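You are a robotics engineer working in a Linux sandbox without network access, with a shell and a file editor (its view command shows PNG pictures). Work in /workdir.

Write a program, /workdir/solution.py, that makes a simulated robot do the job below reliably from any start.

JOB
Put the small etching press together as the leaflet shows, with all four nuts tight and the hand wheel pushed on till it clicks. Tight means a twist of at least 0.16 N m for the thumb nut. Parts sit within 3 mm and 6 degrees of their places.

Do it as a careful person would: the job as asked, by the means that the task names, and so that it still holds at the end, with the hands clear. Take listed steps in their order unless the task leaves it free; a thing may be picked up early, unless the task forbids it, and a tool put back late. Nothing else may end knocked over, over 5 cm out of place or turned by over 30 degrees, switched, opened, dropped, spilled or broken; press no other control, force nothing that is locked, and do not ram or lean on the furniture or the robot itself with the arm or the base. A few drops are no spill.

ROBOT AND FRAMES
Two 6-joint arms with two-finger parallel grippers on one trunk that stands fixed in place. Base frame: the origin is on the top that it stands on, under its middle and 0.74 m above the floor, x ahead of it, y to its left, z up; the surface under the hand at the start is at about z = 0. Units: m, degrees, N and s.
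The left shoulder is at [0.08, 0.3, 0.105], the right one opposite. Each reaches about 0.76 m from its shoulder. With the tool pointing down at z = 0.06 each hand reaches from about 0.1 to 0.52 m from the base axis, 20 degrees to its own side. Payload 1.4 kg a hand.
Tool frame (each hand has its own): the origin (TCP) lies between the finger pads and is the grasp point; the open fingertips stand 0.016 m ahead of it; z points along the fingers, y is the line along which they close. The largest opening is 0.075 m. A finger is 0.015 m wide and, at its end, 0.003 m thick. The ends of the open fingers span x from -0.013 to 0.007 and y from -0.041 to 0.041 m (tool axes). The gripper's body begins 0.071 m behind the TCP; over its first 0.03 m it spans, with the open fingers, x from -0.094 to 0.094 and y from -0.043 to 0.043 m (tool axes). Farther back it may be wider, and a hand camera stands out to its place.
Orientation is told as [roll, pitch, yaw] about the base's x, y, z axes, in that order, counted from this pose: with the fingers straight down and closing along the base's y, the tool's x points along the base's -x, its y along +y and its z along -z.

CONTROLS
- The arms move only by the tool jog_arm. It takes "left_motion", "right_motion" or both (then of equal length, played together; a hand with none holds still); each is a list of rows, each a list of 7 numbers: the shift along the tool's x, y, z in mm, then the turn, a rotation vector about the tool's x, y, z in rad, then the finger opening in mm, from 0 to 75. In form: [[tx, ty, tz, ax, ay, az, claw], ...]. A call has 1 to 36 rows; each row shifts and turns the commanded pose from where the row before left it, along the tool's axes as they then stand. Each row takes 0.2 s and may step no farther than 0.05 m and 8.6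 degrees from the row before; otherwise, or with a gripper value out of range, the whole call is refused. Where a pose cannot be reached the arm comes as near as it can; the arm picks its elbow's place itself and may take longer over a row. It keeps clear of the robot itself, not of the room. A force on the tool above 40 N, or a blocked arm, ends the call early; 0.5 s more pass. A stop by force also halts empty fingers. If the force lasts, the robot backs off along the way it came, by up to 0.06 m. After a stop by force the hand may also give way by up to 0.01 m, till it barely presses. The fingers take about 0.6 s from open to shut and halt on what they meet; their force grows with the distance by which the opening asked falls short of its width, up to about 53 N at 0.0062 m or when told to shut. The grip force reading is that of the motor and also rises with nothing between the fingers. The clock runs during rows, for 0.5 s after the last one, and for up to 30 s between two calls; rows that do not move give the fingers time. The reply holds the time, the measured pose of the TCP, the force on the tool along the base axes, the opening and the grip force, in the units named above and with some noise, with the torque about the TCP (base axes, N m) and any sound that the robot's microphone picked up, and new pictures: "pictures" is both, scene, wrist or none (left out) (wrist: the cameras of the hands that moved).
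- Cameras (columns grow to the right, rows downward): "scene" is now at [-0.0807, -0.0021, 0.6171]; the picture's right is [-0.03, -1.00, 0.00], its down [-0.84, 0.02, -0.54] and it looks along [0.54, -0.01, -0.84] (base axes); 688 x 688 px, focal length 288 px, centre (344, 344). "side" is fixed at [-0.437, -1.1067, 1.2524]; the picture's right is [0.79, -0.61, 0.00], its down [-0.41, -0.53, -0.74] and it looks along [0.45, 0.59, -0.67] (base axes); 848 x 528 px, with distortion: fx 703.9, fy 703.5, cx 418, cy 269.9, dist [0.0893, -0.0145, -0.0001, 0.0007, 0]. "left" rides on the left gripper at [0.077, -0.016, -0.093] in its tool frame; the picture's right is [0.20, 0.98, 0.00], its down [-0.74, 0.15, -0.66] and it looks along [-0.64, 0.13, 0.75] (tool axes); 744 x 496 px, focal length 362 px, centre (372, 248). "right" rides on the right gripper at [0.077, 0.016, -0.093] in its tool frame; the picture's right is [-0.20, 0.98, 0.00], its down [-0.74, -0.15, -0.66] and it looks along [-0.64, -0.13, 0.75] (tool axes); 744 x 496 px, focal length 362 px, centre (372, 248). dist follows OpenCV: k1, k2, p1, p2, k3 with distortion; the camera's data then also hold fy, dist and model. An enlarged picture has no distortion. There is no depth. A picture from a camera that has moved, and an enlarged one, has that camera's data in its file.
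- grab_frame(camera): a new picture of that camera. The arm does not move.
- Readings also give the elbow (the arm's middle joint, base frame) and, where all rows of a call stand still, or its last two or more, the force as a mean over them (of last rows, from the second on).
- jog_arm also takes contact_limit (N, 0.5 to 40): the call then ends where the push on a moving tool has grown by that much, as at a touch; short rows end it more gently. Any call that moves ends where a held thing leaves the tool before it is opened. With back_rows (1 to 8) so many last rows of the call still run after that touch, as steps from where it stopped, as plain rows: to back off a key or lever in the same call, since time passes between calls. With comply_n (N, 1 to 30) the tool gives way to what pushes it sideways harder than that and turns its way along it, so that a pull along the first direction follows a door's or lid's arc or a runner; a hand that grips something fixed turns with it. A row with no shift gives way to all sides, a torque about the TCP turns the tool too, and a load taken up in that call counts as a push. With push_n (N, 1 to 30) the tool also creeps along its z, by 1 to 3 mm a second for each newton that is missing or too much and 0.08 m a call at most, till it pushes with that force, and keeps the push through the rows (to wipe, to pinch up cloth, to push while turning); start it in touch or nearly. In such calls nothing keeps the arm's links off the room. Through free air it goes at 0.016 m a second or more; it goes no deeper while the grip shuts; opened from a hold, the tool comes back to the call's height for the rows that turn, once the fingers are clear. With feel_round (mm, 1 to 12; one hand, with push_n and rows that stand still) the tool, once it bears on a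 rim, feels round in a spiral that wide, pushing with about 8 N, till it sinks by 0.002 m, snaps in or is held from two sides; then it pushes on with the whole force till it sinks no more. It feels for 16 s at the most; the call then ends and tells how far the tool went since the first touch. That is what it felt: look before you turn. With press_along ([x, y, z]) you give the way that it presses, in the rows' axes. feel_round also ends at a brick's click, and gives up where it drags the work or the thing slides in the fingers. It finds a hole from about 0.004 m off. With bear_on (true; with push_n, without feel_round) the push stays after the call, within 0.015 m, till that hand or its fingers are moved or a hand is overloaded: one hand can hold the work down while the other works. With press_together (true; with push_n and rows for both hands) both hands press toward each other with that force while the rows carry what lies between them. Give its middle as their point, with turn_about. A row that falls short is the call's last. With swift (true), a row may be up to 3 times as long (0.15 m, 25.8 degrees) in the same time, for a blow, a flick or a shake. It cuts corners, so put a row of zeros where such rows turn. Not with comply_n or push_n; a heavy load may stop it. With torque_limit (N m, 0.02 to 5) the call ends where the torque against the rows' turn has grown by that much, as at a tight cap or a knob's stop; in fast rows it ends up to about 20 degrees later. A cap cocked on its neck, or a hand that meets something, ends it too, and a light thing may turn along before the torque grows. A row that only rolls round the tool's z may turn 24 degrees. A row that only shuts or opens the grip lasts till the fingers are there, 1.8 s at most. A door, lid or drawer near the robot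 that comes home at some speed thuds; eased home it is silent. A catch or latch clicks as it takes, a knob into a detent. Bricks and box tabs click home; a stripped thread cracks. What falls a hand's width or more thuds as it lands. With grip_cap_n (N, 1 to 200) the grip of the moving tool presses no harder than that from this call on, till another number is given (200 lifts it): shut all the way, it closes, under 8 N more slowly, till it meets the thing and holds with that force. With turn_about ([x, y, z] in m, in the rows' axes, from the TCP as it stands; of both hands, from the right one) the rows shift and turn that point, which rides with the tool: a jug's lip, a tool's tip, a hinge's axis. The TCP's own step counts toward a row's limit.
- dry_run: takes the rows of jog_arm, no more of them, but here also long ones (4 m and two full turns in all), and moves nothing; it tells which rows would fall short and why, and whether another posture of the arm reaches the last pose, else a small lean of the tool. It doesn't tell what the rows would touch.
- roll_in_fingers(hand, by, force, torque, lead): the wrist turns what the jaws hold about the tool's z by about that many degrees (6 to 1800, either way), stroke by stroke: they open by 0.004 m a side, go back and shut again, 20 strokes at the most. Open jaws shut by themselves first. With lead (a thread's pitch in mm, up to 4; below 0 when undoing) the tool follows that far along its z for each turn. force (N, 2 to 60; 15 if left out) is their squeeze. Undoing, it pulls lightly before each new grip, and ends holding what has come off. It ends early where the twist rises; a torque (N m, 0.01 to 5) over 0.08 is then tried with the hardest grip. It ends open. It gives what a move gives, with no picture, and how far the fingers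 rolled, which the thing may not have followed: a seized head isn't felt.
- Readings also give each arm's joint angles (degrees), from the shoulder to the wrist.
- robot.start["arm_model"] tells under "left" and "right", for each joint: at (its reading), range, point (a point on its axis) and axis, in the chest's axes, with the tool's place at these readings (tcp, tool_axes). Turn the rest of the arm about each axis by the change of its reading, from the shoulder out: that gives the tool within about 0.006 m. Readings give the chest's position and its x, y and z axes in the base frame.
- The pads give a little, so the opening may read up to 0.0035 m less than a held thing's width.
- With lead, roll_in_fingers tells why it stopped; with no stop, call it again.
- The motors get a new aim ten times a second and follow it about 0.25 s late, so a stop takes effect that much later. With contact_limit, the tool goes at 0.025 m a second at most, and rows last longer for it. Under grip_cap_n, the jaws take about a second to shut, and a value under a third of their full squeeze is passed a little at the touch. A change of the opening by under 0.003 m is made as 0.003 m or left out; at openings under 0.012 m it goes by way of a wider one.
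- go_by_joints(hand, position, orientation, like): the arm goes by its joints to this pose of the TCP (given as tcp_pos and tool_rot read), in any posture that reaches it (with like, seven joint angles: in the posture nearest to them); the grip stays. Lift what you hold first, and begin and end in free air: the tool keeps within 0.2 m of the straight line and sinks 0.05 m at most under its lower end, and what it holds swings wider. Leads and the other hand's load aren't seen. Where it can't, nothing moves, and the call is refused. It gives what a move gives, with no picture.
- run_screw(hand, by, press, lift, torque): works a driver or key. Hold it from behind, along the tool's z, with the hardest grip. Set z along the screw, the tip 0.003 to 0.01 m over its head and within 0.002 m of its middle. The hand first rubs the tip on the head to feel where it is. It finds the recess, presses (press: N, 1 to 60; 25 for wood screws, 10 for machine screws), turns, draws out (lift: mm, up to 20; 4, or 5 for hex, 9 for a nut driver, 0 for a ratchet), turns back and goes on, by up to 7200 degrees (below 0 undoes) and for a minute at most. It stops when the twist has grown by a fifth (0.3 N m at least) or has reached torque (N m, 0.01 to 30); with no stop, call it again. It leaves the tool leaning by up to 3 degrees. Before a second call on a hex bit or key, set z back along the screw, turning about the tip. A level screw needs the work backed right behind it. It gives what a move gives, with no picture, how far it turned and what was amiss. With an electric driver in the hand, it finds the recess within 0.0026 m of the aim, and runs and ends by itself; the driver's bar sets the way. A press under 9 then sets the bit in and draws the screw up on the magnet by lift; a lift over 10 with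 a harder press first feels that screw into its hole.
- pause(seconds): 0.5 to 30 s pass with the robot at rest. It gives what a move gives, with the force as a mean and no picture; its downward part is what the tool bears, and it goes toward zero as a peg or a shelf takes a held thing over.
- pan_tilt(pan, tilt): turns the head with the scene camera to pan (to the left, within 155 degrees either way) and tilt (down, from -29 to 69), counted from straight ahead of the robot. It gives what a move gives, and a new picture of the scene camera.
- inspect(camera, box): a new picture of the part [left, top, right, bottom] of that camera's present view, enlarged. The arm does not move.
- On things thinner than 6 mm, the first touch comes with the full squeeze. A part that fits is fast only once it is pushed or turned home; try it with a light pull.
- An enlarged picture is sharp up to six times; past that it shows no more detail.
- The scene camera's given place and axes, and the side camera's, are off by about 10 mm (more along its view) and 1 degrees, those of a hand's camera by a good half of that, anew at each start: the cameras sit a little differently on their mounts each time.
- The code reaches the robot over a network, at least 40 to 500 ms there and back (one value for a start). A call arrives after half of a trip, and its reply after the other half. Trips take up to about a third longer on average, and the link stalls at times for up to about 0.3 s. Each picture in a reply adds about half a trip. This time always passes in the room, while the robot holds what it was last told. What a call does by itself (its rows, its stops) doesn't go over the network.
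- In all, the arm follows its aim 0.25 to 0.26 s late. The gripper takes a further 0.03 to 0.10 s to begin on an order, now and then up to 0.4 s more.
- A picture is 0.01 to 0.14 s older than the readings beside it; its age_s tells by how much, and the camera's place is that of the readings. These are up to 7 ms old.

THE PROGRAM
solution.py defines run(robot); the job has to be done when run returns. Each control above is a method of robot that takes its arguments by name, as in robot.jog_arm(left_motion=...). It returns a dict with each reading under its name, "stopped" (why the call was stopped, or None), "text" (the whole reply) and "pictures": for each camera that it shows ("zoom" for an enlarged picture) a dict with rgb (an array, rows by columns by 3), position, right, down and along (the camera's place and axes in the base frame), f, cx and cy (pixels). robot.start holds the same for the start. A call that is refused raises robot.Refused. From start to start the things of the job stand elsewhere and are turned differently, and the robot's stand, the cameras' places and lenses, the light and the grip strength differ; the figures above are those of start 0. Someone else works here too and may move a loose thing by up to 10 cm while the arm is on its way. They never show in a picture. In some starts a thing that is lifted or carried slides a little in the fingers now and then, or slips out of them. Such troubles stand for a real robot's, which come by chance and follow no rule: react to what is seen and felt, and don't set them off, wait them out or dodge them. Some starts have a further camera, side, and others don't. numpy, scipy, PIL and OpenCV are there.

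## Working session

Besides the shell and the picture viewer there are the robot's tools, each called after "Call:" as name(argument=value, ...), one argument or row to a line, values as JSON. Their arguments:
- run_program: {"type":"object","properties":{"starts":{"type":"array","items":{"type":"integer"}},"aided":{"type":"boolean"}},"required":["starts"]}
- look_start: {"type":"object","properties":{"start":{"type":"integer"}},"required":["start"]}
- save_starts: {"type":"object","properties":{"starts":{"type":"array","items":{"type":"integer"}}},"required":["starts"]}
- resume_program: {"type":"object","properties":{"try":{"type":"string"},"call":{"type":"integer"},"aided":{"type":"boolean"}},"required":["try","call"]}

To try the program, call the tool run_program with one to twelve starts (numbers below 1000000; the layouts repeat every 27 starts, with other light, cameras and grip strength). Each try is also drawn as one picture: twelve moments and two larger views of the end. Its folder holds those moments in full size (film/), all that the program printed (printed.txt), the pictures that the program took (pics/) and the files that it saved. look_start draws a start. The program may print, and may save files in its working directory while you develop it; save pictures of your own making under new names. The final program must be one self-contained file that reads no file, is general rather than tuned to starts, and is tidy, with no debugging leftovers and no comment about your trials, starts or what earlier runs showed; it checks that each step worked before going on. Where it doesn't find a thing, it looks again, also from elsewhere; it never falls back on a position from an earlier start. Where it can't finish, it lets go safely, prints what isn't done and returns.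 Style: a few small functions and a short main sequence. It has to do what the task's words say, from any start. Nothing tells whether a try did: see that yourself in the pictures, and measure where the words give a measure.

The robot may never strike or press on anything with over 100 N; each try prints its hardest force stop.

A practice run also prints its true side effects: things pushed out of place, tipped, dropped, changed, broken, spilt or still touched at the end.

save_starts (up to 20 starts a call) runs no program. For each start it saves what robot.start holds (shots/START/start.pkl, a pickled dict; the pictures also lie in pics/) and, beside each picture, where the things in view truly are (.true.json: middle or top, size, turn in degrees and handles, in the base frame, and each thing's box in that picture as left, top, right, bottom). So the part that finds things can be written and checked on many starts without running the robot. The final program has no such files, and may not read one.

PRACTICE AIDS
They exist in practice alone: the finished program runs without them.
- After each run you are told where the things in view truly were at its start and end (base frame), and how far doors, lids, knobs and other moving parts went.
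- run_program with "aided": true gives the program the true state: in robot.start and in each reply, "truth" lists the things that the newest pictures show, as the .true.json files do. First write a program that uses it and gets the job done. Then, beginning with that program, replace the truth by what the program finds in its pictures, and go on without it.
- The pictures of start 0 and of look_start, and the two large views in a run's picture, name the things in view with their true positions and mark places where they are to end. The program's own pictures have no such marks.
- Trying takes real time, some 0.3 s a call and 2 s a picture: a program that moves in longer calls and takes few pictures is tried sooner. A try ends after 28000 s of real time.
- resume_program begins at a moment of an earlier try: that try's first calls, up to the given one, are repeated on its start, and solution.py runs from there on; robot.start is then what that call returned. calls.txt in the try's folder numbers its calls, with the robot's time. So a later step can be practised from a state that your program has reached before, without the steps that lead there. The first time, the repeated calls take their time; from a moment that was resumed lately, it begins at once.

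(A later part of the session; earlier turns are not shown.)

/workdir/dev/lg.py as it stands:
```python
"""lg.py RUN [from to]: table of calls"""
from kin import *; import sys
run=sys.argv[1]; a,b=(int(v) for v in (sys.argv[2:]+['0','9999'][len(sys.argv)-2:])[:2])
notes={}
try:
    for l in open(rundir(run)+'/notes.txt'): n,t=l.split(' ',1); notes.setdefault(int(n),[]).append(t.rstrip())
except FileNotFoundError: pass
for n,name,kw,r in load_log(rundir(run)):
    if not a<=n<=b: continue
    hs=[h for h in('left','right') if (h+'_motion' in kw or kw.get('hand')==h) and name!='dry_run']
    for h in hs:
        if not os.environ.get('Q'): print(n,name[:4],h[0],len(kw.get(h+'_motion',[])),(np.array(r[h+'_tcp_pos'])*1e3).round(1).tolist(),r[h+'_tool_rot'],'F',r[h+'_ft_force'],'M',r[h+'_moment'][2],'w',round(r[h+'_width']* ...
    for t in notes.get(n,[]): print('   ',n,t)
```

```bash
cd /workdir/dev; cat p_9main.py p_8wheel.py p_7nut.py
```

```text
# ---------------------------------------------------------------- the job

def share_out(job):
    """Where the frame had to stand off to one side, the arm on that side lays in every part but the wheel."""
    def give(part):
        turn_round = part is TOP_ROLLER and side != part.side
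        return part._replace(side=side, grips=part.grips[::-1] if turn_round else part.grips)
    if not -.075 < job.frame[1, 3] < .03:
        side = 'left' if job.frame[1, 3] > 0 else 'right'
        job.todo = [part if part is WHEEL else give(part) for part in job.todo]


def left_in_frame(job, arm, part):
    """The pose of a part that was brought to the frame and is not seen anywhere else."""
    if job.brought is part and len(job.loose[part.name]) < sum(other.name == part.name for other in job.todo):
        arm.held = inv(part.grip)
        hover(job, arm, part)
        at, score = see_seat(job, arm, part, 3)
        note('LEFT IN', fmt(gap(part.seat, at)), round(score, 2))
        return at if score > .65 else None


def at_hand(job, arm, at):
    """Whether a place is nearer to this arm than to the other, or else within easy reach and clear of the pole."""
    return arm.distance(at) < max(job.other(arm).distance(at), .43 * (at[0, 3] > .15))


def fetcher(job, arm, part, at):
    """The arm that takes a part from where it lies. After two failures there, the other has a turn if it reaches."""
    first, second = (arm, job.other(arm)) if at_hand(job, arm, at) else (job.other(arm), arm)
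    failures = sum(norm(gap(at, tool)[:2]) < .07 for tool in job.tried)
    return second if failures % 4 > 1 and grips(job, second, part, at)[0][2] > -2 else first


def fetch(job, arm, part):
    """Take a part up, unless it turns out to sit in its place already; the other arm brings what is too far."""
    other = job.other(arm)
    if not holds(other, part):
        at = left_in_frame(job, arm, part)
        if at is None:
            if job.busy and not all(at_hand(job, arm, at) for at in job.loose[part.name][:1]):
                survey(job)
            at = seek(job, part.name)
        elif seated(part, at, part.slack if part.name == 'thumb nut' else .003):
            return False
        else:
            at = inv(job.offset(arm)) @ arm.frame @ at
        if fetcher(job, arm, part, at) is other:
            take(job, other, part._replace(grips=[*part.grips[1:], part.grip]) if part is WHEEL else part, at)
    if holds(other, part):
        at = put_down(job, other, part, [(arm, part.properly)])
    take(job, arm, part, at)
    return True


def regrip(job, arm, part, doubtful):
    """Set a part down and take it anew until it sits right in the fingers, which also turns a tipped one up."""
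    for _ in range(5):
        if well_held(arm, part) and not doubtful:
            return
        take(job, arm, part.properly, put_down(job, arm, part, [(arm, part.properly)]))
        doubtful = False
    raise Trouble(f'the {part.name} does not come straight into the fingers')


def mount(job):
    """Bring the next part to its seat, make it fast, and see that it sits right."""
    part = job.todo[0]
    arm = getattr(job, part.side)
    still_held = holds(arm, part)
    if still_held or fetch(job, arm, part):
        regrip(job, arm, part, still_held)
        lay_in(job, arm, part)
        if part is WHEEL:
            push_home(job)
    if part.name == 'thumb nut':
        tighten(job, arm, part)
    let_go(arm, part, along(job.frame @ part.seat, min(part.clear, .06)))
    at, score = see_seat(job, arm, part)
    note('SEAT', part.name, fmt(gap(part.seat, at)), round(score, 2), tr(robot_log, part.name), tr(robot_log, 'press frame'))
    if score < .5 or not seated(part, at):
        raise Trouble(f'the {part.name} does not sit right')
    job.built = job.built.plus(part.shape, at)
    job.todo, job.tried = job.todo[1:], []


def withdraw(job):
    """After trouble: take the hands back and up, with the part if it is still held."""
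    for arm in job.arms:
        arm.adrift = True
        with contextlib.suppress(Trouble):
            arm.relax()
            if job.todo and holds(arm, job.todo[0]):
                arm.line(along(arm.pose @ arm.held, .025) @ arm.pose, free=False)
            elif arm.claw == 0:
                arm.grip(min(arm.width + 12, 75))
        arm.rise()


def persist(step, job):
    """Do a step; after trouble, look at everything anew and try again."""
    for attempt in range(8):
        try:
            if attempt:
                withdraw(job)
                survey(job)
            return step(job)
        except (Trouble, job.robot.Refused) as trouble:
            print(f'{trouble}; looking again')
            note('TROUBLE', trouble)
            last = trouble
    raise Trouble(last)


def wake(job):
    """Let each hand's camera measure its own place, then look at the table."""
    for arm in job.arms:
        for outward in (15, 0, 35):
            arm.park(outward)
            if arm.find_fingers():
                break
    survey(job)


def clear_hands(job):
    """Set down what is still held, and park both arms."""
    withdraw(job)
    for arm in job.arms:
        if job.todo and holds(arm, job.todo[0]):
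            put_down(job, arm, job.todo[0])
        arm.park()


def run(robot):
    job = Job(robot, [LOWER_ROLLER, BED, FELT, TOP_ROLLER, *BARS, *NUTS, WHEEL])
    try:
        persist(wake, job)
        persist(place_frame, job)
        share_out(job)
        while job.todo:
            persist(mount, job)
        print('The press is put together.')
    except Trouble as trouble:
        print(f"Stopped: {trouble}. Not done: {', '.join(part.name for part in job.todo)}.")
    with contextlib.suppress(Trouble):
        persist(clear_hands, job)
# ---------------------------------------------------------------- the hand wheel

def back_up(job):
    """Set the right hand's fingertips against the far cheek."""
    def look():
        return job.see_frame(arm, arm.view()) @ shift(y=-.008) @ touch
    arm, touch = job.right, pinch(0, -.0505, .056, 90, 55)
    arm.grip(36)
    arm.held = np.eye(4)
    arm.travel(job.frame_for(arm) @ shift(y=-.03) @ touch, HIGH)
    arm.steer(look, 3 * MM, 3)
    arm.line(arm.frame @ shift(y=.002) @ touch, .003, False)


def press_together(job, rest, forces):
    """Both hands push along the shaft with these forces, each joint led as far as its softness asks."""
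    rows = {}
    for arm, q, sign in zip(job.arms, rest, (-1, 1)):
        give = arm.chain(q + arm.errors[:6])[1][:3].T @ job.frame[:3, 1] * sign / STIFFNESS
        rows[arm.side + '_motion'], steps = arm.rows([q + give * force for force in forces])
        arm.command = steps[-1]
    reply = job.robot.jog_arm(**rows)
    for arm in job.arms:
        arm.read(reply)
    return reply


def push_home(job):
    """Push the wheel harder and harder against the other hand, till it clicks."""
    back_up(job)
    rest = [arm.q for arm in job.arms]
    for force in range(3, 46, 3):
        reply = press_together(job, rest, np.linspace(force - 3, force, 5)[1:])
        clicked = any(sound in reply.get('heard', '') for sound in ('snap', 'click'))
        stopped = reply['stopped'] or 'out of reach' in reply['text']
        note('PUSH', force, reply['left_ft_force'], reply['right_ft_force'], reply.get('heard'))
        if clicked or stopped:
            break
    if stopped:
        for arm in job.arms:
            arm.lose_track()
    else:
        press_together(job, rest, np.linspace(force, 0, force // 2 + 2)[1:])
    if clicked:
        job.left.relax()
        job.left.grip(WHEEL.width + 12)
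    job.right.line(shift(*job.frame[:3, 1] * -.03) @ job.right.pose, free=False)
    job.right.park()
    if not clicked:
        raise Trouble('the hand wheel does not click')


# ---------------------------------------------------------------- the thumb nuts

SNUG = .38  # N m as read, of which about .1 is the wrist's friction


def stroke_poses(arm, part, height):
    """Tool poses round a nut at this height over its seat: clockwise as far as the wrist rolls, and bearing down."""
    stud = upright(arm.frame, arm.frame[2, 3]) @ part.seat
    out = stud[:2, 3] - arm.points[0, :2]
    middle = np.arctan2(out[1], out[0]) / DEG - yaw_of(stud)
    helix = np.linspace((108, max(height, 0)), (-108, max(height - .004, 0)), 30)
    return [stud @ pinch(0, 0, .0065 + z, middle + turn) for turn, z in helix]


def twist_on(arm):
    """Turn on in small steps; tells whether the twist stays at a tight nut's."""
    twists = [0]
    while len(twists) < (16 if max(twists) > .2 else 7) and abs(arm.q[5]) < 113 * DEG and min(twists[-2:]) < SNUG:
        arm.send([arm.solve(arm.chain(arm.command)[0] @ spin('z', 2), arm.command)])
        twists.append(arm.reply[arm.side + '_moment'][2])
    note('TWIST', twists, round(arm.width, 1), round(arm.q[5] / DEG, 1))
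    arm.relax()
    return min(twists[-2:]) >= SNUG


def stroke(arm, part, height):
    """Take a new grip on a nut and turn it; tells whether it came tight."""
    poses = stroke_poses(arm, part, height)
    back = [arm.joints(pose(at[:3, :3], poses[0][:3, 3])) for at in poses]
    arm.follow(back[np.argmin([abs(q[5] - arm.q[5]) for q in back])::-1])
    arm.approach(poses[0])
    arm.grip(0)
    try:
        with contextlib.suppress(Trouble):
            arm.follow([arm.joints(at) for at in poses[1:]], False, torque_limit=.18 if height < .0025 else .35)
        return holds(arm, part) and bool(arm.reply['stopped']) and twist_on(arm)
    finally:
        arm.grip(36)


def tighten(job, arm, part):
    """Turn a nut down its stud, stroke by stroke, till it bears on the bar and is tight."""
    arm.relax()
    arm.grip(36)
    arm.held, tight = np.eye(4), False
    for _ in range(22):
        arm.reset()
        at, score = see_seat(job, arm, part)
        miss = gap(part.seat, at)
        note('NUT', fmt(miss), round(score, 2), tight)
        if score < .5 or norm(miss[:2]) > 3 * MM:
            raise Trouble('the thumb nut is not on its stud')
        if tight and miss[2] < 2 * MM:
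            return
        tight = stroke(arm, part, miss[2])
    raise Trouble('a thumb nut does not get tight')
```

```bash
cd /workdir/dev; J=1 python3 lg.py 43.123 176 192 | grep -v " match " | cut -c1-260
```

```text
176 jog_ l 12 [311.7, 113.5, 71.6] [-3.0, -0.2, 1.4] F [-0.5, -1.0, 4.2] M -0.03 w 51.5 13 ('q', [30.9, 16.2, 98.3, 63.8, 87.5, 32.3])  
    176    follow miss [0.6 0.7 2.2 | 0.1 -0.2 0.5] dq [-0.12 -0.23 -0.25  0.34  0.2   0.42] bias [ 0.  -0.5  0.2 -0.4 -0.   0.2]
    177 STEER [-0.5 0.5 7.9 | -0.4 -0.2 0.3]
178 jog_ l 9 [312.0, 111.3, 65.1] [-2.7, -0.7, 0.8] F [0.1, 1.7, 3.9] M -0.11 w 51.5 14 ('q', [31.5, 16.6, 99.1, 62.3, 88.1, 32.3])  
    178    follow miss [0.3 -0.9 1.7 | -0.4 -0.5 -0.0] dq [ 0.09 -0.52  0.2  -0.32 -0.04  0.04] bias [-0.  -0.2  0.1 -0.2  0.   0.2]
    179 STEER [0.6 -0.4 1.1 | -0.5 -0.9 0.0]
180 jog_ l 9 [311.8, 111.4, 65.1] [-2.7, -0.6, 0.9] F [1.8, 0.3, 3.3] M -0.08 w 51.5 13 ('q', [31.5, 16.6, 99.2, 62.3, 88.0, 32.4])  
    180    follow miss [0.4 -0.5 -0.3 | -0.0 -0.1 0.1] dq [ 0.04  0.05  0.   -0.14  0.03  0.11] bias [-0.  -0.2  0.1 -0.1  0.   0.2]
    181 STEER [0.2 -0.3 1.0 | -0.5 -0.8 0.1]
182 jog_ l 8 [310.7, 112.1, 61.0] [-2.5, -0.4, 0.9] F [-0.6, 1.3, 8.6] M -0.08 w 51.5 13 ('q', [31.5, 16.8, 99.9, 61.7, 88.1, 32.4])  
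    182    follow miss [-1.0 0.5 6.8 | -0.3 -0.6 0.1] dq [ 0.03 -1.25 -0.06  0.58  0.06  0.15] bias [-0.  -0.2  0.1 -0.1  0.   0.2]
    182 LOWER [-0.8 0.4 2.7 | -0.3 -0.6 0.1]
183 jog_ l 6 [310.7, 112.0, 61.1] [-2.6, -0.4, 0.9] F [-2.4, 2.2, 7.4] M -0.07 w 51.5 14 ('q', [31.5, 16.8, 99.9, 61.7, 88.0, 32.4])  
    183    follow miss [-1.1 0.5 7.3 | -0.4 -0.6 0.1] dq [-0.01 -1.31 -0.08  0.64 -0.04  0.12] bias [-0.  -0.2  0.1 -0.1  0.   0.2]
    183 LOWER [-0.9 0.3 2.8 | -0.4 -0.6 0.1]
    184 LOW felt [-0.5 0.8 3.2 | -0.3 -0.4 0.1]
185 jog_ l 2 [310.5, 112.4, 62.1] [-2.6, -0.3, 0.9] F [0.1, 0.9, 2.2] M 0.0 w 51.5 13 ('q', [31.4, 16.7, 99.8, 61.8, 87.9, 32.3])  
186 jog_ l 2 [310.5, 112.5, 62.2] [-2.6, -0.3, 0.9] F [0.6, -0.3, 0.9] M 0.0 w 51.5 13 ('q', [31.4, 16.6, 99.8, 61.9, 87.9, 32.3])  
187 jog_ l 1 [310.5, 112.1, 62.4] [-2.8, -0.3, 1.0] F [0.2, 0.9, 0.0] M 0.01 w 63.4 0 ('q', [31.4, 16.6, 99.8, 61.9, 87.8, 32.4])  
188 jog_ l 9 [310.6, 112.4, 119.5] [-2.5, 0.2, 0.9] F [-0.4, 0.6, -5.7] M -0.01 w 63.4 0 ('q', [31.3, 15.8, 87.9, 75.2, 87.7, 32.3])  
    188    follow miss [0.3 0.3 -3.4 | 0.3 0.6 -0.1] dq [-0.07  0.63  0.07 -0.05 -0.02 -0.16] bias [0. 0. 0. 0. 0. 0.]
    189 SEAT felt [-3.1 0.6 -1.0 | -0.0 -0.1 0.2] 1.0 [] []
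    189 TROUBLE the felt does not sit right
190 jog_ l 2 [311.5, 112.6, 119.5] [-2.6, 0.2, 1.0] F [0.2, 0.2, 0.6] M 0.01 w 63.4 0 ('q', [31.2, 15.8, 87.9, 75.1, 87.7, 32.3])  
191 jog_ l 2 [311.5, 112.5, 119.4] [-2.6, 0.2, 1.0] F [0.1, -0.2, 0.7] M -0.02 w 63.4 0 ('q', [31.3, 15.9, 87.9, 75.1, 87.7, 32.3])  
192 jog_ l 5 [312.1, 111.6, 140.8] [-2.5, 0.2, 1.0] F [-8.4, 4.0, -4.3] M 0.0 w 63.4 0 ('q', [31.3, 16.3, 82.4, 80.1, 87.7, 32.3])  
    192    follow miss [0.6 -1.2 -0.2 | 0.1 -0.1 -0.0] dq [ 0.17  0.24 -0.27  0.01  0.1   0.13] bias [0. 0. 0. 0. 0. 0.]
```

```bash
cd /workdir/dev; cat fe.py; python3 fe.py 43.123 bed 150 200 2>&1 | tail -30
```

```text
"""fe.py RUN name a b: pose of a mounted part in each picture where the frame was matched"""
from rig import *
run,name,a,b=sys.argv[1],sys.argv[2],int(sys.argv[3]),int(sys.argv[4]); step=int(os.environ.get('K',1))
part={'felt':FELT,'bed':BED,'lower':LOWER_ROLLER,'top':TOP_ROLLER}[name]
ms=[m for m in matches(run) if a<=m['n']<=b and (m['shape'].startswith('shape') or m['shape']=='frame') and len(sget(m['shape'],run).edges)==len(SHAPES['frame'].edges) and m['f']<500 and m['out'][1]>.5]
for m in ms[::step]:
    v=review(run,m); fr=m['out'][0]; blk=SHAPES['frame']
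    for p in {'felt':(TOP_ROLLER,*BARS),'bed':(FELT,TOP_ROLLER,*BARS)}.get(name,()): blk=blk.plus(p.shape,p.seat)
    v.blockers.append((blk,fr)); seat=fr@part.seat
    seen,sc=match(v,part.shape,seat,freedom(seat,seat,(4,4,.5),(.3,.3,2)),400)
    print(m['n'],fmt(gap(part.seat,inv(fr)@seen)),round(sc,2),len(v.outline(part.shape,seen)[0]))
151 [0.4 -0.7 -0.2 | -0.1 0.1 -0.1] 0.97 69
156 [-0.6 -0.8 -0.2 | -0.0 0.1 -0.0] 0.97 87
175 [0.0 0.0 0.0 | 0.0 0.0 0.0] 0.0 0
177 [-0.4 -0.6 -0.1 | -0.0 0.1 -0.3] 0.98 57
179 [0.2 0.4 -0.1 | -0.1 0.0 -0.8] 0.82 59
181 [-0.2 -0.7 -0.0 | -0.0 0.0 -0.1] 0.98 58
184 [-1.0 -0.3 -0.1 | -0.1 0.1 -0.5] 0.93 58
189 [-3.6 -0.4 -0.4 | 0.1 0.1 0.9] 0.8 109
```

```bash
cd /workdir/dev; J=1 python3 lg.py 43.123 166 176 | grep -v " match " | grep -v "follow miss" | cut -c1-200; cat show.py | head -30
```

```text
    166 STEER [-0.9 1.4 8.8 | 0.1 0.2 0.2]
167 jog_ l 10 [189.2, -93.3, 46.4] [-1.5, -2.2, -90.2] F [1.2, -0.1, 3.7] M -0.09 w 63.4 0 ('q', [72.8, 42.0, 64.6, 71.7, 87.9, -17.4])  
    168 STEER [0.4 0.2 -0.5 | -0.1 -0.1 0.1]
169 jog_ l 8 [188.9, -92.8, 28.5] [-1.5, -2.2, -90.2] F [0.3, -0.8, 3.0] M -0.09 w 63.4 0 ('q', [72.8, 42.4, 68.1, 67.8, 87.9, -17.4])  
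    169 GRASP felt [0.1 -0.7 -0.4 | -0.1 -0.1 0.0]
170 jog_ l 1 [189.0, -92.8, 27.2] [-1.5, -2.1, -90.2] F [-0.6, 2.9, 4.5] M -0.09 w 51.5 14 ('q', [72.8, 42.6, 68.2, 67.8, 87.9, -17.4])  
171 jog_ l 5 [189.9, -93.6, 54.2] [-1.5, -2.1, -90.2] F [0.0, 3.0, -4.0] M -0.07 w 51.5 13 ('q', [72.7, 42.3, 62.4, 73.8, 87.9, -17.4])  
    172 HELD [0.0 0.1 -1.5 | -0.1 0.1 -0.1]
173 jog_ l 6 [190.6, -94.5, 120.3] [-0.6, -5.0, -90.2] F [0.3, -1.0, -4.6] M -0.08 w 51.5 13 ('q', [72.7, 40.9, 49.3, 85.2, 87.9, -17.5])  
174 jog_ l 20 [313.2, 116.5, 128.1] [-1.6, 0.1, 1.2] F [7.9, -5.6, 3.7] M -0.08 w 51.5 14 ('q', [30.9, 16.2, 85.4, 77.7, 88.6, 32.1])  
    175 STEER [1.7 2.7 0.2 | 1.3 0.4 0.2]
176 jog_ l 12 [311.7, 113.5, 71.6] [-3.0, -0.2, 1.4] F [-0.5, -1.0, 4.2] M -0.03 w 51.5 13 ('q', [30.9, 16.2, 98.3, 63.8, 87.5, 32.3])  
"""show.py RUN n1 n2 ... : overlays of the matches made in those pictures"""
from rig import *; from plot import grid
run=sys.argv[1]; M=matches(run); ims=[]; sc=float(os.environ.get('S',1)); cols=int(os.environ.get('C',2))
for n in map(int,sys.argv[2:]):
    ms=[m for m in M if m['n']==n]
    if not ms: im=cv2.imread(sorted(glob.glob(f"{rundir(run)}/im/{n:04d}_*.jpg"))[0])[...,::-1]; im=cv2.resize((255*(im/255.)**.6).astype(np.uint8),None,fx=sc,fy=sc)
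    else: im=draw(review(run,ms[-1]),[(sget(m['shape'],run),m['out'][0]) for m in ms],sc); print(n,[(m['shape'],round(m['out'][1],2)) for m in ms])
    im=np.ascontiguousarray(im); cv2.putText(im,str(n),(5,20),0,.7,(255,255,0),2); ims.append(im)
grid(ims,cols)
```

```bash
cd /workdir/dev; S=1 C=2 python3 show.py 43.123 181 184 189 156; ls /workdir/runs/043_start123/im | sed -n 1,200p | tr '\n' ' ' | cut -c1-1500
```

```text
181 [('felt', np.float64(0.99)), ('shape11', np.float64(0.77))]
184 [('felt', np.float64(1.0)), ('shape11', np.float64(0.77))]
189 [('shape11', np.float64(0.88)), ('felt', np.float64(1.0))]
156 [('shape7', np.float64(0.81)), ('bed plate', np.float64(0.99))]
0000_left.jpg 0000_right.jpg 0000_scene.jpg 0000_side.jpg 0003_left.jpg 0006_right.jpg 0009_scene.jpg 0010_zoom.jpg 0011_zoom.jpg 0012_zoom.jpg 0016_left.jpg 0018_left.jpg 0049_left.jpg 0056_right.jpg 0058_right.jpg 0063_left.jpg 0065_left.jpg 0068_scene.jpg 0069_zoom.jpg 0070_zoom.jpg 0071_zoom.jpg 0076_left.jpg 0079_left.jpg 0081_left.jpg 0085_left.jpg 0088_left.jpg 0090_left.jpg 0092_left.jpg 0094_left.jpg 0096_left.jpg 0098_left.jpg 0100_left.jpg 0109_left.jpg 0114_left.jpg 0121_left.jpg 0124_left.jpg 0126_left.jpg 0128_left.jpg 0133_left.jpg 0136_left.jpg 0138_left.jpg 0140_left.jpg 0142_left.jpg 0144_left.jpg 0146_left.jpg 0148_left.jpg 0151_left.jpg 0156_left.jpg 0163_left.jpg 0166_left.jpg 0168_left.jpg 0172_left.jpg 0175_left.jpg 0177_left.jpg 0179_left.jpg 0181_left.jpg 0184_left.jpg 0189_left.jpg 0200_scene.jpg 0201_zoom.jpg 0202_zoom.jpg 0203_zoom.jpg 0205_left.jpg 0211_left.jpg 0214_left.jpg 0226_scene.jpg 0227_zoom.jpg 0228_zoom.jpg 0229_zoom.jpg 0231_left.jpg 0237_left.jpg 0240_left.jpg 0252_scene.jpg 0253_zoom.jpg 0254_zoom.jpg 0255_zoom.jpg 0257_left.jpg 0263_left.jpg 0266_left.jpg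 0278_scene.jpg 0279_zoom.jpg 0280_zoom.jpg 0281_zoom.jpg 0283_left.jpg 0289_left.jpg 0292_left.jpg 0304_scene.jpg 0305_zoom.jpg 0306_zoom.jpg 0307_zoom.jpg 0309_left.jpg 0315_left.jpg 0318_left.jpg 0330_scene.jpg 0331_zoom.jpg 0332_zoom.jpg 0333_zoom.jpg 0335_left.jpg 0342_left.jpg 0345_left.jpg 0347_left.jpg 0349_left.jpg 0351_left.jpg 0353_left.jpg 0355_left.jpg 0371_scene.jpg 03
```

View /tmp/m.png

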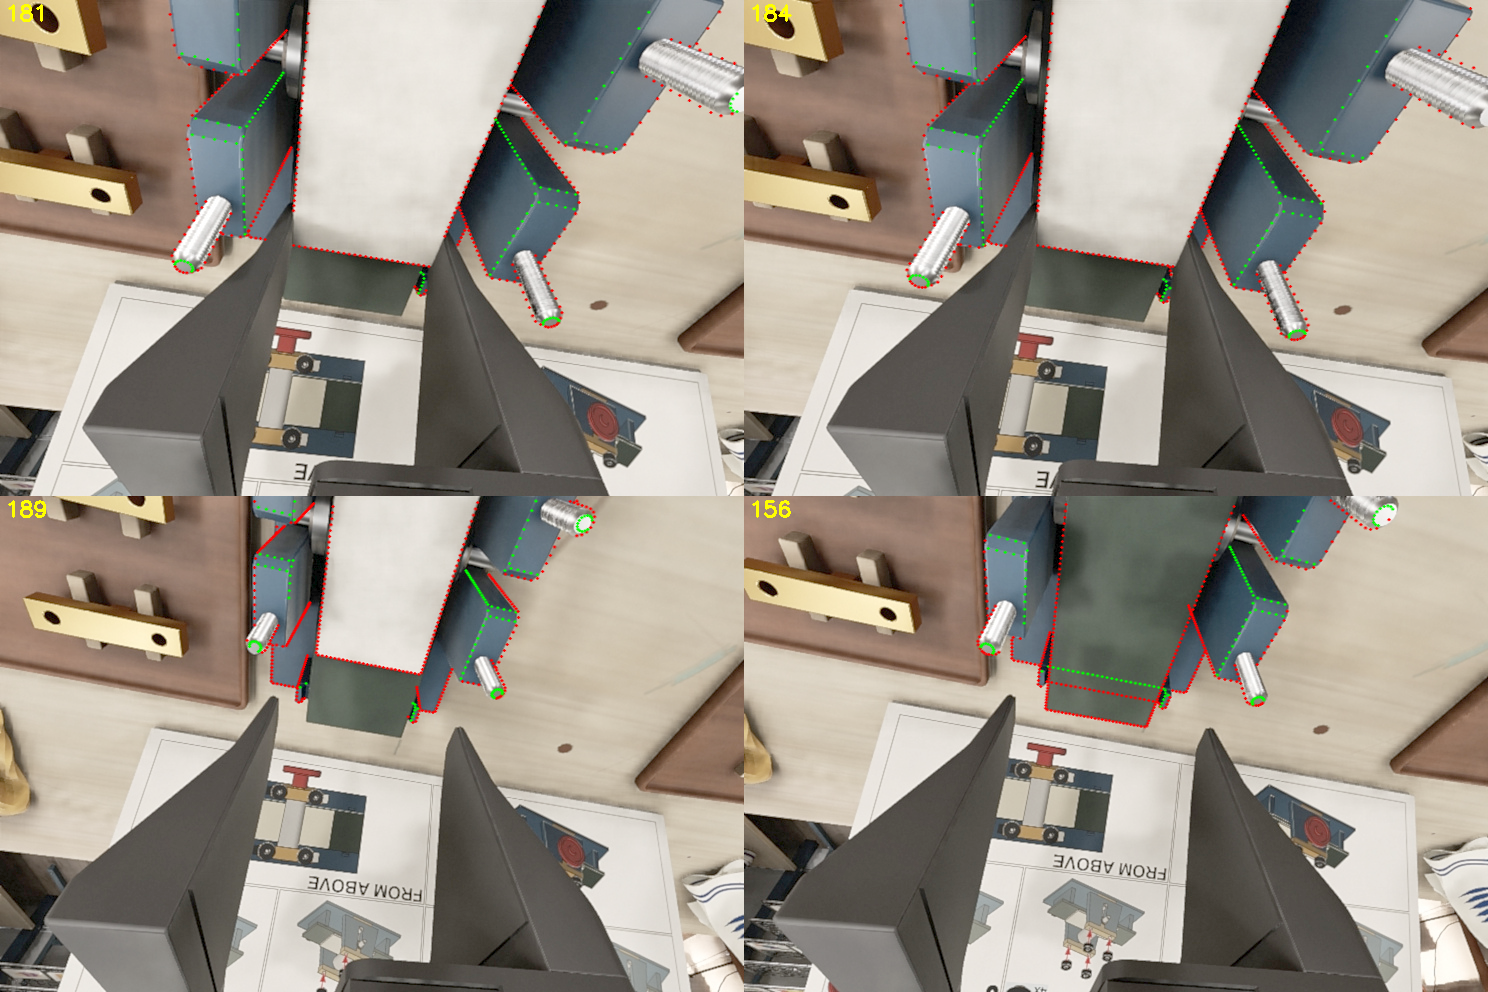

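```bash
cd /workdir/dev; cat fb.py; cat rig.py | head -70; ls ../runs | tr '\n' ' '
```

```text
"""bed and felt in the pictures round the top roller's laying in"""
from rig import *; import re
A=[]
for run in sys.argv[1:]:
    d=rundir(run); N=open(d+'/notes.txt').read(); g=lambda t:re.findall(r'(\d+) '+t+r' \[(\S+) (\S+)',N)
    if not g('SEAT top roller'): continue
    n=int(g('SEAT top roller')[-1][0]); nf=int(g('SEAT felt')[-1][0]); M=[m for m in matches(run) if nf<m['n']<=n and m['shape'].startswith('shape') and len(sget(m['shape'],run).edges)==len(SHAPES['frame'].edges) and m['f']<500 and m['out'][1]>.5]
    row=[]
    for part,t in ((BED,'bed plate'),(FELT,'felt')):
        row+=[float(x) for x in g('LOW '+t)[-1][1:]+g('SEAT '+t)[-1][1:]]
        for m in (M[1],M[-1]):
            v=review(run,m); fr=m['out'][0]; blk=SHAPES['frame']
            for p in (FELT,)*(part is BED)+(TOP_ROLLER,)*(m is M[-1]): blk=blk.plus(p.shape,p.seat)
            v.blockers.append((blk,fr)); seat=fr@part.seat
            seen,sc=match(v,part.shape,seat,freedom(seat,seat,(3,3,.5),(.3,.3,2)),300); row+=list(gap(part.seat,inv(fr)@seen)[:2]*1e3)
    A.append(row); print(run.ljust(7),' | '.join(' '.join(f'{x:+.1f}' for x in row[k:k+2]) for k in range(0,16,2)))
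for f in (np.mean,np.std): r=f(A,0); print(f.__name__.ljust(7),' | '.join(' '.join(f'{x:+.1f}' for x in r[k:k+2]) for k in range(0,16,2)))
"""dev wrapper: logging, overlays of matches, state snapshots"""
import sys, os, pickle, time, glob, importlib.util, shutil
import numpy as np, cv2
from kin import Log, load_log, rundir
if os.getcwd().startswith('/workdir/runs/'):
    shutil.copy('/workdir/dev/press.py','press.py'); sys.path.insert(0,os.getcwd())
import press as P
from press import *
NAME={id(v):k for k,v in SHAPES.items()}
def draw(view,items,scale=2,crop=None):
    im=cv2.resize((255*(view.rgb/255.)**.6).astype(np.uint8),None,fx=scale,fy=scale,interpolation=cv2.INTER_CUBIC); U=[]
    for sh,M in items:
        E,u,n,w=view.outline(sh,M); U.append(u)
        for p,r in zip(u,w): cv2.circle(im,tuple(int(v) for v in ((p+.5)*scale-.5)*16),14,(255,0,0) if r>.5 else (0,255,0),-1,cv2.LINE_AA,4)
    if crop is not None and sum(map(len,U)):
        U=np.vstack(U)*scale; a=np.maximum(U.min(0)-crop,0).astype(int); b=(U.max(0)+crop).astype(int); im=im[a[1]:b[1],a[0]:b[0]]
    return im
SEEN={}
def sname(sh):
    if id(sh) in NAME: return NAME[id(sh)]
    if id(sh) not in SEEN:
        SEEN[id(sh)]=(f'shape{len(SEEN)}',sh); os.makedirs('shapes',exist_ok=True)
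        pickle.dump(sh,open(f'shapes/{SEEN[id(sh)][0]}.pkl','wb'))
    return SEEN[id(sh)][0]
def sget(n,run): return SHAPES[n] if n in SHAPES else pickle.load(open(f'{rundir(run)}/shapes/{n}.pkl','rb'))
def hook(robot,verbose=True):
    robot=Log(robot); raw=P.match; f=open('matches.pkl','wb'); init=P.View.__init__
    def vinit(self,picture,*a,**k): init(self,picture,*a,**k); self.n=robot.n
    def match(view,shape,at,ways,tries=400):
        out=raw(view,shape,at,ways,tries)
        pickle.dump(dict(n=view.n,f=view.f,centre=view.centre,pose=view.pose,bl=[(sname(s),p) for s,p in view.blockers],shape=sname(shape),at=at,ways=ways,tries=tries,out=out),f); f.flush()
        if verbose: note(f'match {sname(shape)} {out[1]:.2f} moved {fmt(gap(at,out[0]))}')
        return out
    follow=P.Arm.follow
    def fol(self,path,*a,**k):
        try: follow(self,path,*a,**k)
        finally: note('   follow miss',fmt(gap(self.place(path[-1]),self.pose)),'dq',np.degrees(self.q-path[-1]).round(2),'bias',np.degrees(self.bias).round(1))
    P.Arm.follow=fol
    P.match=match; P.View.__init__=vinit; P.robot_log=robot; P.note=note; P.fmt=fmt; P.tr=tr
    return robot
def note(*a):
    with open('notes.txt','a') as f: print(P.robot_log.n,*a,file=f)
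def truth_survey(job,noise=.008):
    """stand-in for the scene survey"""
    th={}; rng=np.random.default_rng(1)
    for t in job.robot.start['truth']: th[t['name'],tuple(t['centre'])]=t
    job.trays=[]; job.loose={}
    for t in th.values():
        x,y,z=t['centre']; x,y=np.array([x,y])+rng.normal(size=2)*noise; n=t['name'].replace(' pad',''); yaw=t.get('yaw',0)
        if n=='press frame': job.frame=flat(x,y,0,yaw+180)
        elif 'tray' in n: job.trays.append(flat(x,y,0,yaw))
        elif n in SHAPES:
            z={'lower roller':z,'top roller':z,'bed plate':z-.003,'felt':z-.002,'bearing bar':z,'thumb nut':z-.007,'hand wheel':z-.0145}[n]
            job.loose.setdefault(n,[]).append(flat(x+.01*(n=='top roller'),y,z,yaw+180))
def matches(run):
    out=[]
    with open(rundir(run)+'/matches.pkl','rb') as f:
        while True:
            try: out.append(pickle.load(f))
            except EOFError: return out
def review(run,m):
    files=sorted(glob.glob(f"{rundir(run)}/im/{m['n']:04d}_*.jpg"))
    return View(dict(rgb=cv2.imread(files[0])[...,::-1].copy(),f=m['f'],cx=m['centre'][0]+.5,cy=m['centre'][1]+.5),m['pose'],[(sget(n,run),p) for n,p in m['bl']])
class Pick(pickle.Pickler):
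    def persistent_id(s,o): return 'robot' if isinstance(o,Log) else 'S'+NAME[id(o)] if id(o) in NAME else None
def save(job,tag):
    with open(f'state_{tag}.pkl','wb') as f: Pick(f).dump(job)
    print(f'== {tag}: call {job.robot.n} clock {max(a.reply["clock"] for a in job.arms)}')
def load(robot,run,tag):
    class Un(pickle.Unpickler):
001_start0 003_start0 004_start0 005_start0 006_start0 007_start0 008_start3 009_start3 010_start3 011_start3 012_start3 013_start0 013_start1 013_start5 014_start3 015_start3 016_start3 017_start3 018_start3 019_start3 020_start3 021_start3 022_start3 023_start3 024_start3 025_start3 026_start0 026_start1 026_start2 026_start4 026_start5 026_start6 027_start28 027_start29 027_start30 027_start32 027_start33 027_start34 027_start35 027_start36 027_start37 027_start38 027_start39 027_start40 028_start2 028_start5 028_start6 028_start7 028_start8 028_start9 029_start5 030_start59 030_start63 030_start64 030_start65 030_start66 030_start67 031_start90 031_start91 031_start93 031_start94 032_start81 032_start82 032_start84 032_start85 032_start87 032_start88 033_start14 033_start15 033_start16 033_start17 033_start18 033_start19 034_start41 034_start42 034_start43 034_start46 035_start41 036_start41 037_start20 037_start21 037_start22 037_start23 037_start24 037_start25 038_start26 038_start50 039_start0 039_start1 040_start0 040_start1 041_start104 041_start95 041_start96 041_start97 041_start98 041_start99 042_start1 043_start108 043_start110 043_start112 043_start115 043_start122 043_start123 
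```

```bash
cd /workdir/dev; cat p_5job.py; grep -n "def pinch" -A6 p_1geo.py; grep -n "def finger_shape" -A14 p_1geo.py
```

```text
# ---------------------------------------------------------------- what is known of the table

class Job:
    """The frame with what is mounted on it, and the loose things."""

    def __init__(self, robot, parts):
        self.robot, self.todo = robot, list(parts)
        self.left, self.right = self.arms = Arm(robot, 'left'), Arm(robot, 'right')
        self.frame, self.built, self.trays, self.clutter, self.loose = None, SHAPES['frame'], [], [], {}
        self.drift = np.eye(4)  # from where the head sees things to where they are noted
        self.noted = None  # the frame's pose among the noted things
        self.busy, self.brought, self.tried = None, None, []

    def other(self, arm):
        return self.right if arm is self.left else self.left

    def use(self, arm):
        """Get the other arm out of the way."""
        if self.busy not in (None, arm):
            self.busy.park()
        self.busy = arm
        return arm

    def frame_for(self, arm):
        return self.frame if arm.frame is None else arm.frame

    def offset(self, arm):
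        """From where things are noted to where this arm finds them."""
        return shift(*gap(self.noted, self.frame_for(arm))[:2])

    def see_frame(self, arm, view, spread=1.):
        """The frame's pose in a picture of this arm, which also teaches the arm its errors."""
        guess = self.frame_for(arm)
        ways = np.vstack([freedom(guess, guess, (8, 8, 0), (0, 0, 3)), freedom(guess, view.pose, 3, 1.5)]) * spread
        seen, score = match(view, self.built, guess, ways, int(400 * spread ** 2) + 100)
        if score < .5:
            if spread > 3:
                raise Trouble('the frame is not where it was')
            self.frame_moved(guess)
            return self.see_frame(arm, view, 3.5)
        arm.frame = arm.learn(seen)
        view.move(arm.pose @ arm.mount)
        self.frame = upright(arm.frame)
        return arm.frame

    def frame_moved(self, to):
        self.frame = upright(to)
        for arm in self.arms:
            arm.frame, arm.sightings = None, []

    def posts(self, for_frame=False):
        """What stands about, as rows of x, y, radius and height. The frame keeps off the trays, a hand off their rims."""
        tray = np.array(box(np.linspace(-.124, .124, 32), np.linspace(-.124, .124, 32), (0,)))
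        tray = tray[for_frame | (np.abs(tray).max(1) > .12)]
        posts = [(*place[:2], .003, .02) for at in self.trays for place in apply(at, tray)]
        posts += [(.03, 0, .05, 1)] + [post for y in (1, -1) for post in ((.08, y * .3, .08, 1), (.06, y * .23, .04, .004))]
        for name, places in self.loose.items():
            posts += [(*at[:2, 3], .012 if name == 'thumb nut' else .028, at[2, 3] + .032) for at in places]
        for x, y, _ in [] if for_frame else box(np.linspace(-.08, .08, 9), (-.035, 0, .035), (0,)):
            posts.append((*apply(self.noted, (x, y, 0))[:2], .022, .11 if abs(x) < .03 else .055))
        return np.array(posts)


def room(posts, points):
    """How far points are from the posts that stand as high as they."""
    apart = norm(points[:, None, :2] - posts[:, :2], axis=2) - posts[:, 2]
    return np.where(points[:, 2:] < posts[:, 3], apart, 1).min(1)


def find_frame(job, table):
    known = [] if job.frame is None else [inv(job.drift) @ job.frame]
    guesses = known + [guess @ spin('z', turn) for guess, _ in table.blobs('frame', 2) for turn in (0, -25, 25)]
    seen, score = best(table.fit(job.built, guess, 2) for guess in guesses)
    if score < .5:
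        raise Trouble('the frame is not to be seen')
    table.cover(apply(seen, job.built.corners))
    table.move(shift(z=-seen[2, 3]) @ table.pose)  # the frame's size tells how high the camera is
    ends = (upright(seen), upright(seen) @ spin('z', 180))
    seen = max(ends, key=lambda at: label_side(table, at) + 10 * guesses[0][:3, 0] @ at[:3, 0] * len(known))
    if known and norm(gap(known[0], seen) / (.045, .045, 1, 1, 1, .15)) < 1:
        job.drift = shift(*gap(seen, job.frame)[:3])
    else:
        job.frame_moved(job.drift @ seen)
    job.noted = job.frame


def survey(job, outward=85):
    """Park the arms and find the frame, the trays and the parts that are still loose."""
    for arm in job.arms:
        arm.park(outward)
    table, job.busy = head_view(job.robot, job.arms), None
    find_frame(job, table)
    trays = [job.drift @ at for at in table.trays()]
    job.trays = trays + [old for old in job.trays if all(norm(gap(old, at)[:2]) > .2 for at in trays)]
    job.clutter = [point for at in job.trays for point in apply(job.drift, table.clutter(inv(job.drift) @ at))]
    found = table.parts([part.name for part in job.todo])
    job.loose = {name: [job.drift @ at for at in places] for name, places in found.items()}
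    note('SURVEY', fmt(untwist(job.frame)), fmt(untwist(job.drift)), len(job.trays), {k: [(a[:2, 3] * 1e3).round().tolist() for a in v] for k, v in job.loose.items() if v})


def seek(job, name):
    """A loose part's pose. Looks for it with the arms here and there, then through the hands' cameras."""
    for outward in (85, 110, 20):
        if not job.loose[name]:
            survey(job, outward)
    for arm, outward in itertools.product(job.arms, (60, 30, 0, -30, -60)):
        if not job.loose[name]:
            job.use(arm).park(outward)
            table = Overhead([arm.view()])
            table.cover(apply(job.frame_for(arm), job.built.corners))
            job.loose[name] = [inv(job.offset(arm)) @ at for at in table.parts([part.name for part in job.todo])[name]]
    if not job.loose[name]:
        raise Trouble(f'no {name} is to be seen')
    return job.loose[name].pop(0)


# ---------------------------------------------------------------- the frame

def frame_station(job):
    """The free spot nearest to the one where both arms reach down onto the frame, wheel side to the left."""
    rim, posts = np.array(box(np.linspace(-.1, .1, 9), (-.055, 0, .055), (0,))), job.posts(True)
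    grid = box(np.arange(.21, .245, .01), np.arange(-.15, .15, .005), (0,))
    spots = [shift(x + max(y / 2, -y - .065, 0), y) for x, y, _ in grid]
    return max(spots, key=lambda at: 20 * min(room(posts, apply(at, rim)).min(), .015) - norm(at[:2, 3] - (.21, -.03)))


def frame_route(job, station):
    """Poses of the frame on its way: to a spot with room, round, and on to the station."""
    spots = np.array(box(np.arange(.2, .3, .01), np.arange(-.2, .21, .005), (0,)))
    spot = spots[np.argmax(5 * np.minimum(room(job.posts(True), spots), .13) - norm(spots - station[:3, 3], axis=1)), :2]
    yaw, route = yaw_of(job.frame), [job.frame]
    for stop in ([flat(*spot, 0, yaw), shift(*spot)] if abs(yaw) > 20 else []) + [station]:
        start = route[-1]
        change = gap(start, stop)
        count = int(max(norm(change[:3]) / .015, norm(change[3:]) / .13)) + 1
        route += [between(start, stop, (k + 1) / count) for k in range(count)]
    return route


def best_hold(job, route):
    """The arm and the grip on an end wall that take the frame farthest along its route."""
    def progress(hold):
        arm, grip = hold
        tools = [at @ grip for at in route]
        away = [arm.distance(tool) for tool in tools]
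        good = [arm.reaches(tool) and .15 < tool[0, 3] < .43 and far > .19 and abs(arm.joints(tool)[5]) < 1.85
                for tool, far in zip(tools, away)]
        count = (good + [False]).index(False)
        return count, -max(away[:count + 1])
    holds = [(arm, pinch(x, 0, .017, heading)) for arm in job.arms for x in (.0796, -.0796) for heading in (90, -90)]
    hold = max(holds, key=progress)
    return *hold, route[:progress(hold)[0]]


def drag_frame(job, route):
    """Take the frame along its route as far as one hold goes, and see where it has got to."""
    arm, grip, route = best_hold(job, route)
    if len(route) < 2:
        raise Trouble('no arm reaches the frame')
    job.use(arm).grip(45)
    arm.travel(shift(z=.105) @ job.frame @ grip, HIGH)
    view = arm.view()
    frame = job.see_frame(arm, view, 3)
    note('LABEL', label_side(view, frame))
    if label_side(view, frame) < -8:
        return job.frame_moved(frame @ spin('z', 180))
    arm.line(shift(z=.04) @ frame @ grip)
    frame = job.see_frame(arm, arm.view())
    arm.line(frame @ grip)
    arm.grip(0)
    held = inv(frame) @ arm.pose
    if 7 < arm.width < 13:
        with contextlib.suppress(Trouble):
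            arm.drag([shift(z=MM) @ at @ held for at in route[1:]])
    arm.relax()
    arm.grip(40)
    job.frame_moved(arm.pose @ inv(held))
    arm.line(shift(z=.105) @ job.frame @ grip, .02)
    job.see_frame(arm, arm.view(), 2)


def calibrate(job, arm):
    """Look at the frame from two postures."""
    job.use(arm).grip(75)
    for heading, lean in ((-80 if arm.side == 'left' else 80, 15), (0, 8)):
        arm.travel(job.frame @ spin('z', heading) @ pinch(.025, 0, .13, 0, lean), HIGH)
        job.see_frame(arm, arm.view(), 2)
        note('CAL', np.degrees(arm.errors[:6]).round(1), arm.errors[6:] * 1e3)


def place_frame(job):
    """Bring the frame to where both arms reach down onto it, and let them measure it there."""
    station = frame_station(job)
    for within in np.linspace(.018, .035, 7):
        miss = gap(job.frame, station)
        note('FRAME', fmt(miss), tr(robot_log, 'press frame'))
        if norm(miss[:2]) < within and abs(miss[5]) < 7 * DEG:
            calibrate(job, job.right)
            calibrate(job, job.left)
            return survey(job)
        drag_frame(job, frame_route(job, station))
    raise Trouble('the frame could not be brought within reach')


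89:def pinch(x, y, z, heading, lean=0):
90-    """A tool pose with the fingertips at this point; lean tips the fingers away from the camera."""
91-    return flat(x, y, z, heading) @ spin('y', 180 - lean) @ shift(z=-15.5 * MM)
92-
93-
94-# ---------------------------------------------------------------- solid models (given in mm)
95-
197:def finger_shape(opening):
198-    tip, knee = box((-6.5, 5.5), (0, 2.76), (15.5,)), box((-27.4, 7.2), (0, 6.4), (-12.8,))
199-    root, block = box((-55.8, 7.2), (2.05, 19.3), (-44.1,)), box((-60, 7.3), (1.9, 22), (-44.1, -66))
200-
201-    def both(*pieces):
202-        return [[(x, side * (y + opening / 2), z) for x, y, z in piece] for piece in pieces for side in (1, -1)]
203-    return Shape(both(tip + knee, knee + root), both(block) + [box((-94, -15), (-62, 62), (-62, -100))], step=1.5)
204-
205-
206-SHAPES = {
207-    'frame': frame_shape(),
208-    'tray': Shape([box((-126.3, 126.3), (-126.3, 126.3), (0, 8))], step=5),
209-    'lower roller': roller_shape(51),
210-    'top roller': roller_shape(71, [drum([(7.5, 50.7), (7.5, 53.5)], axis=1, sides=16)]),
211-    'bed plate': Shape([box((-100, 100), (-28, 28), (0, 6))]),
```

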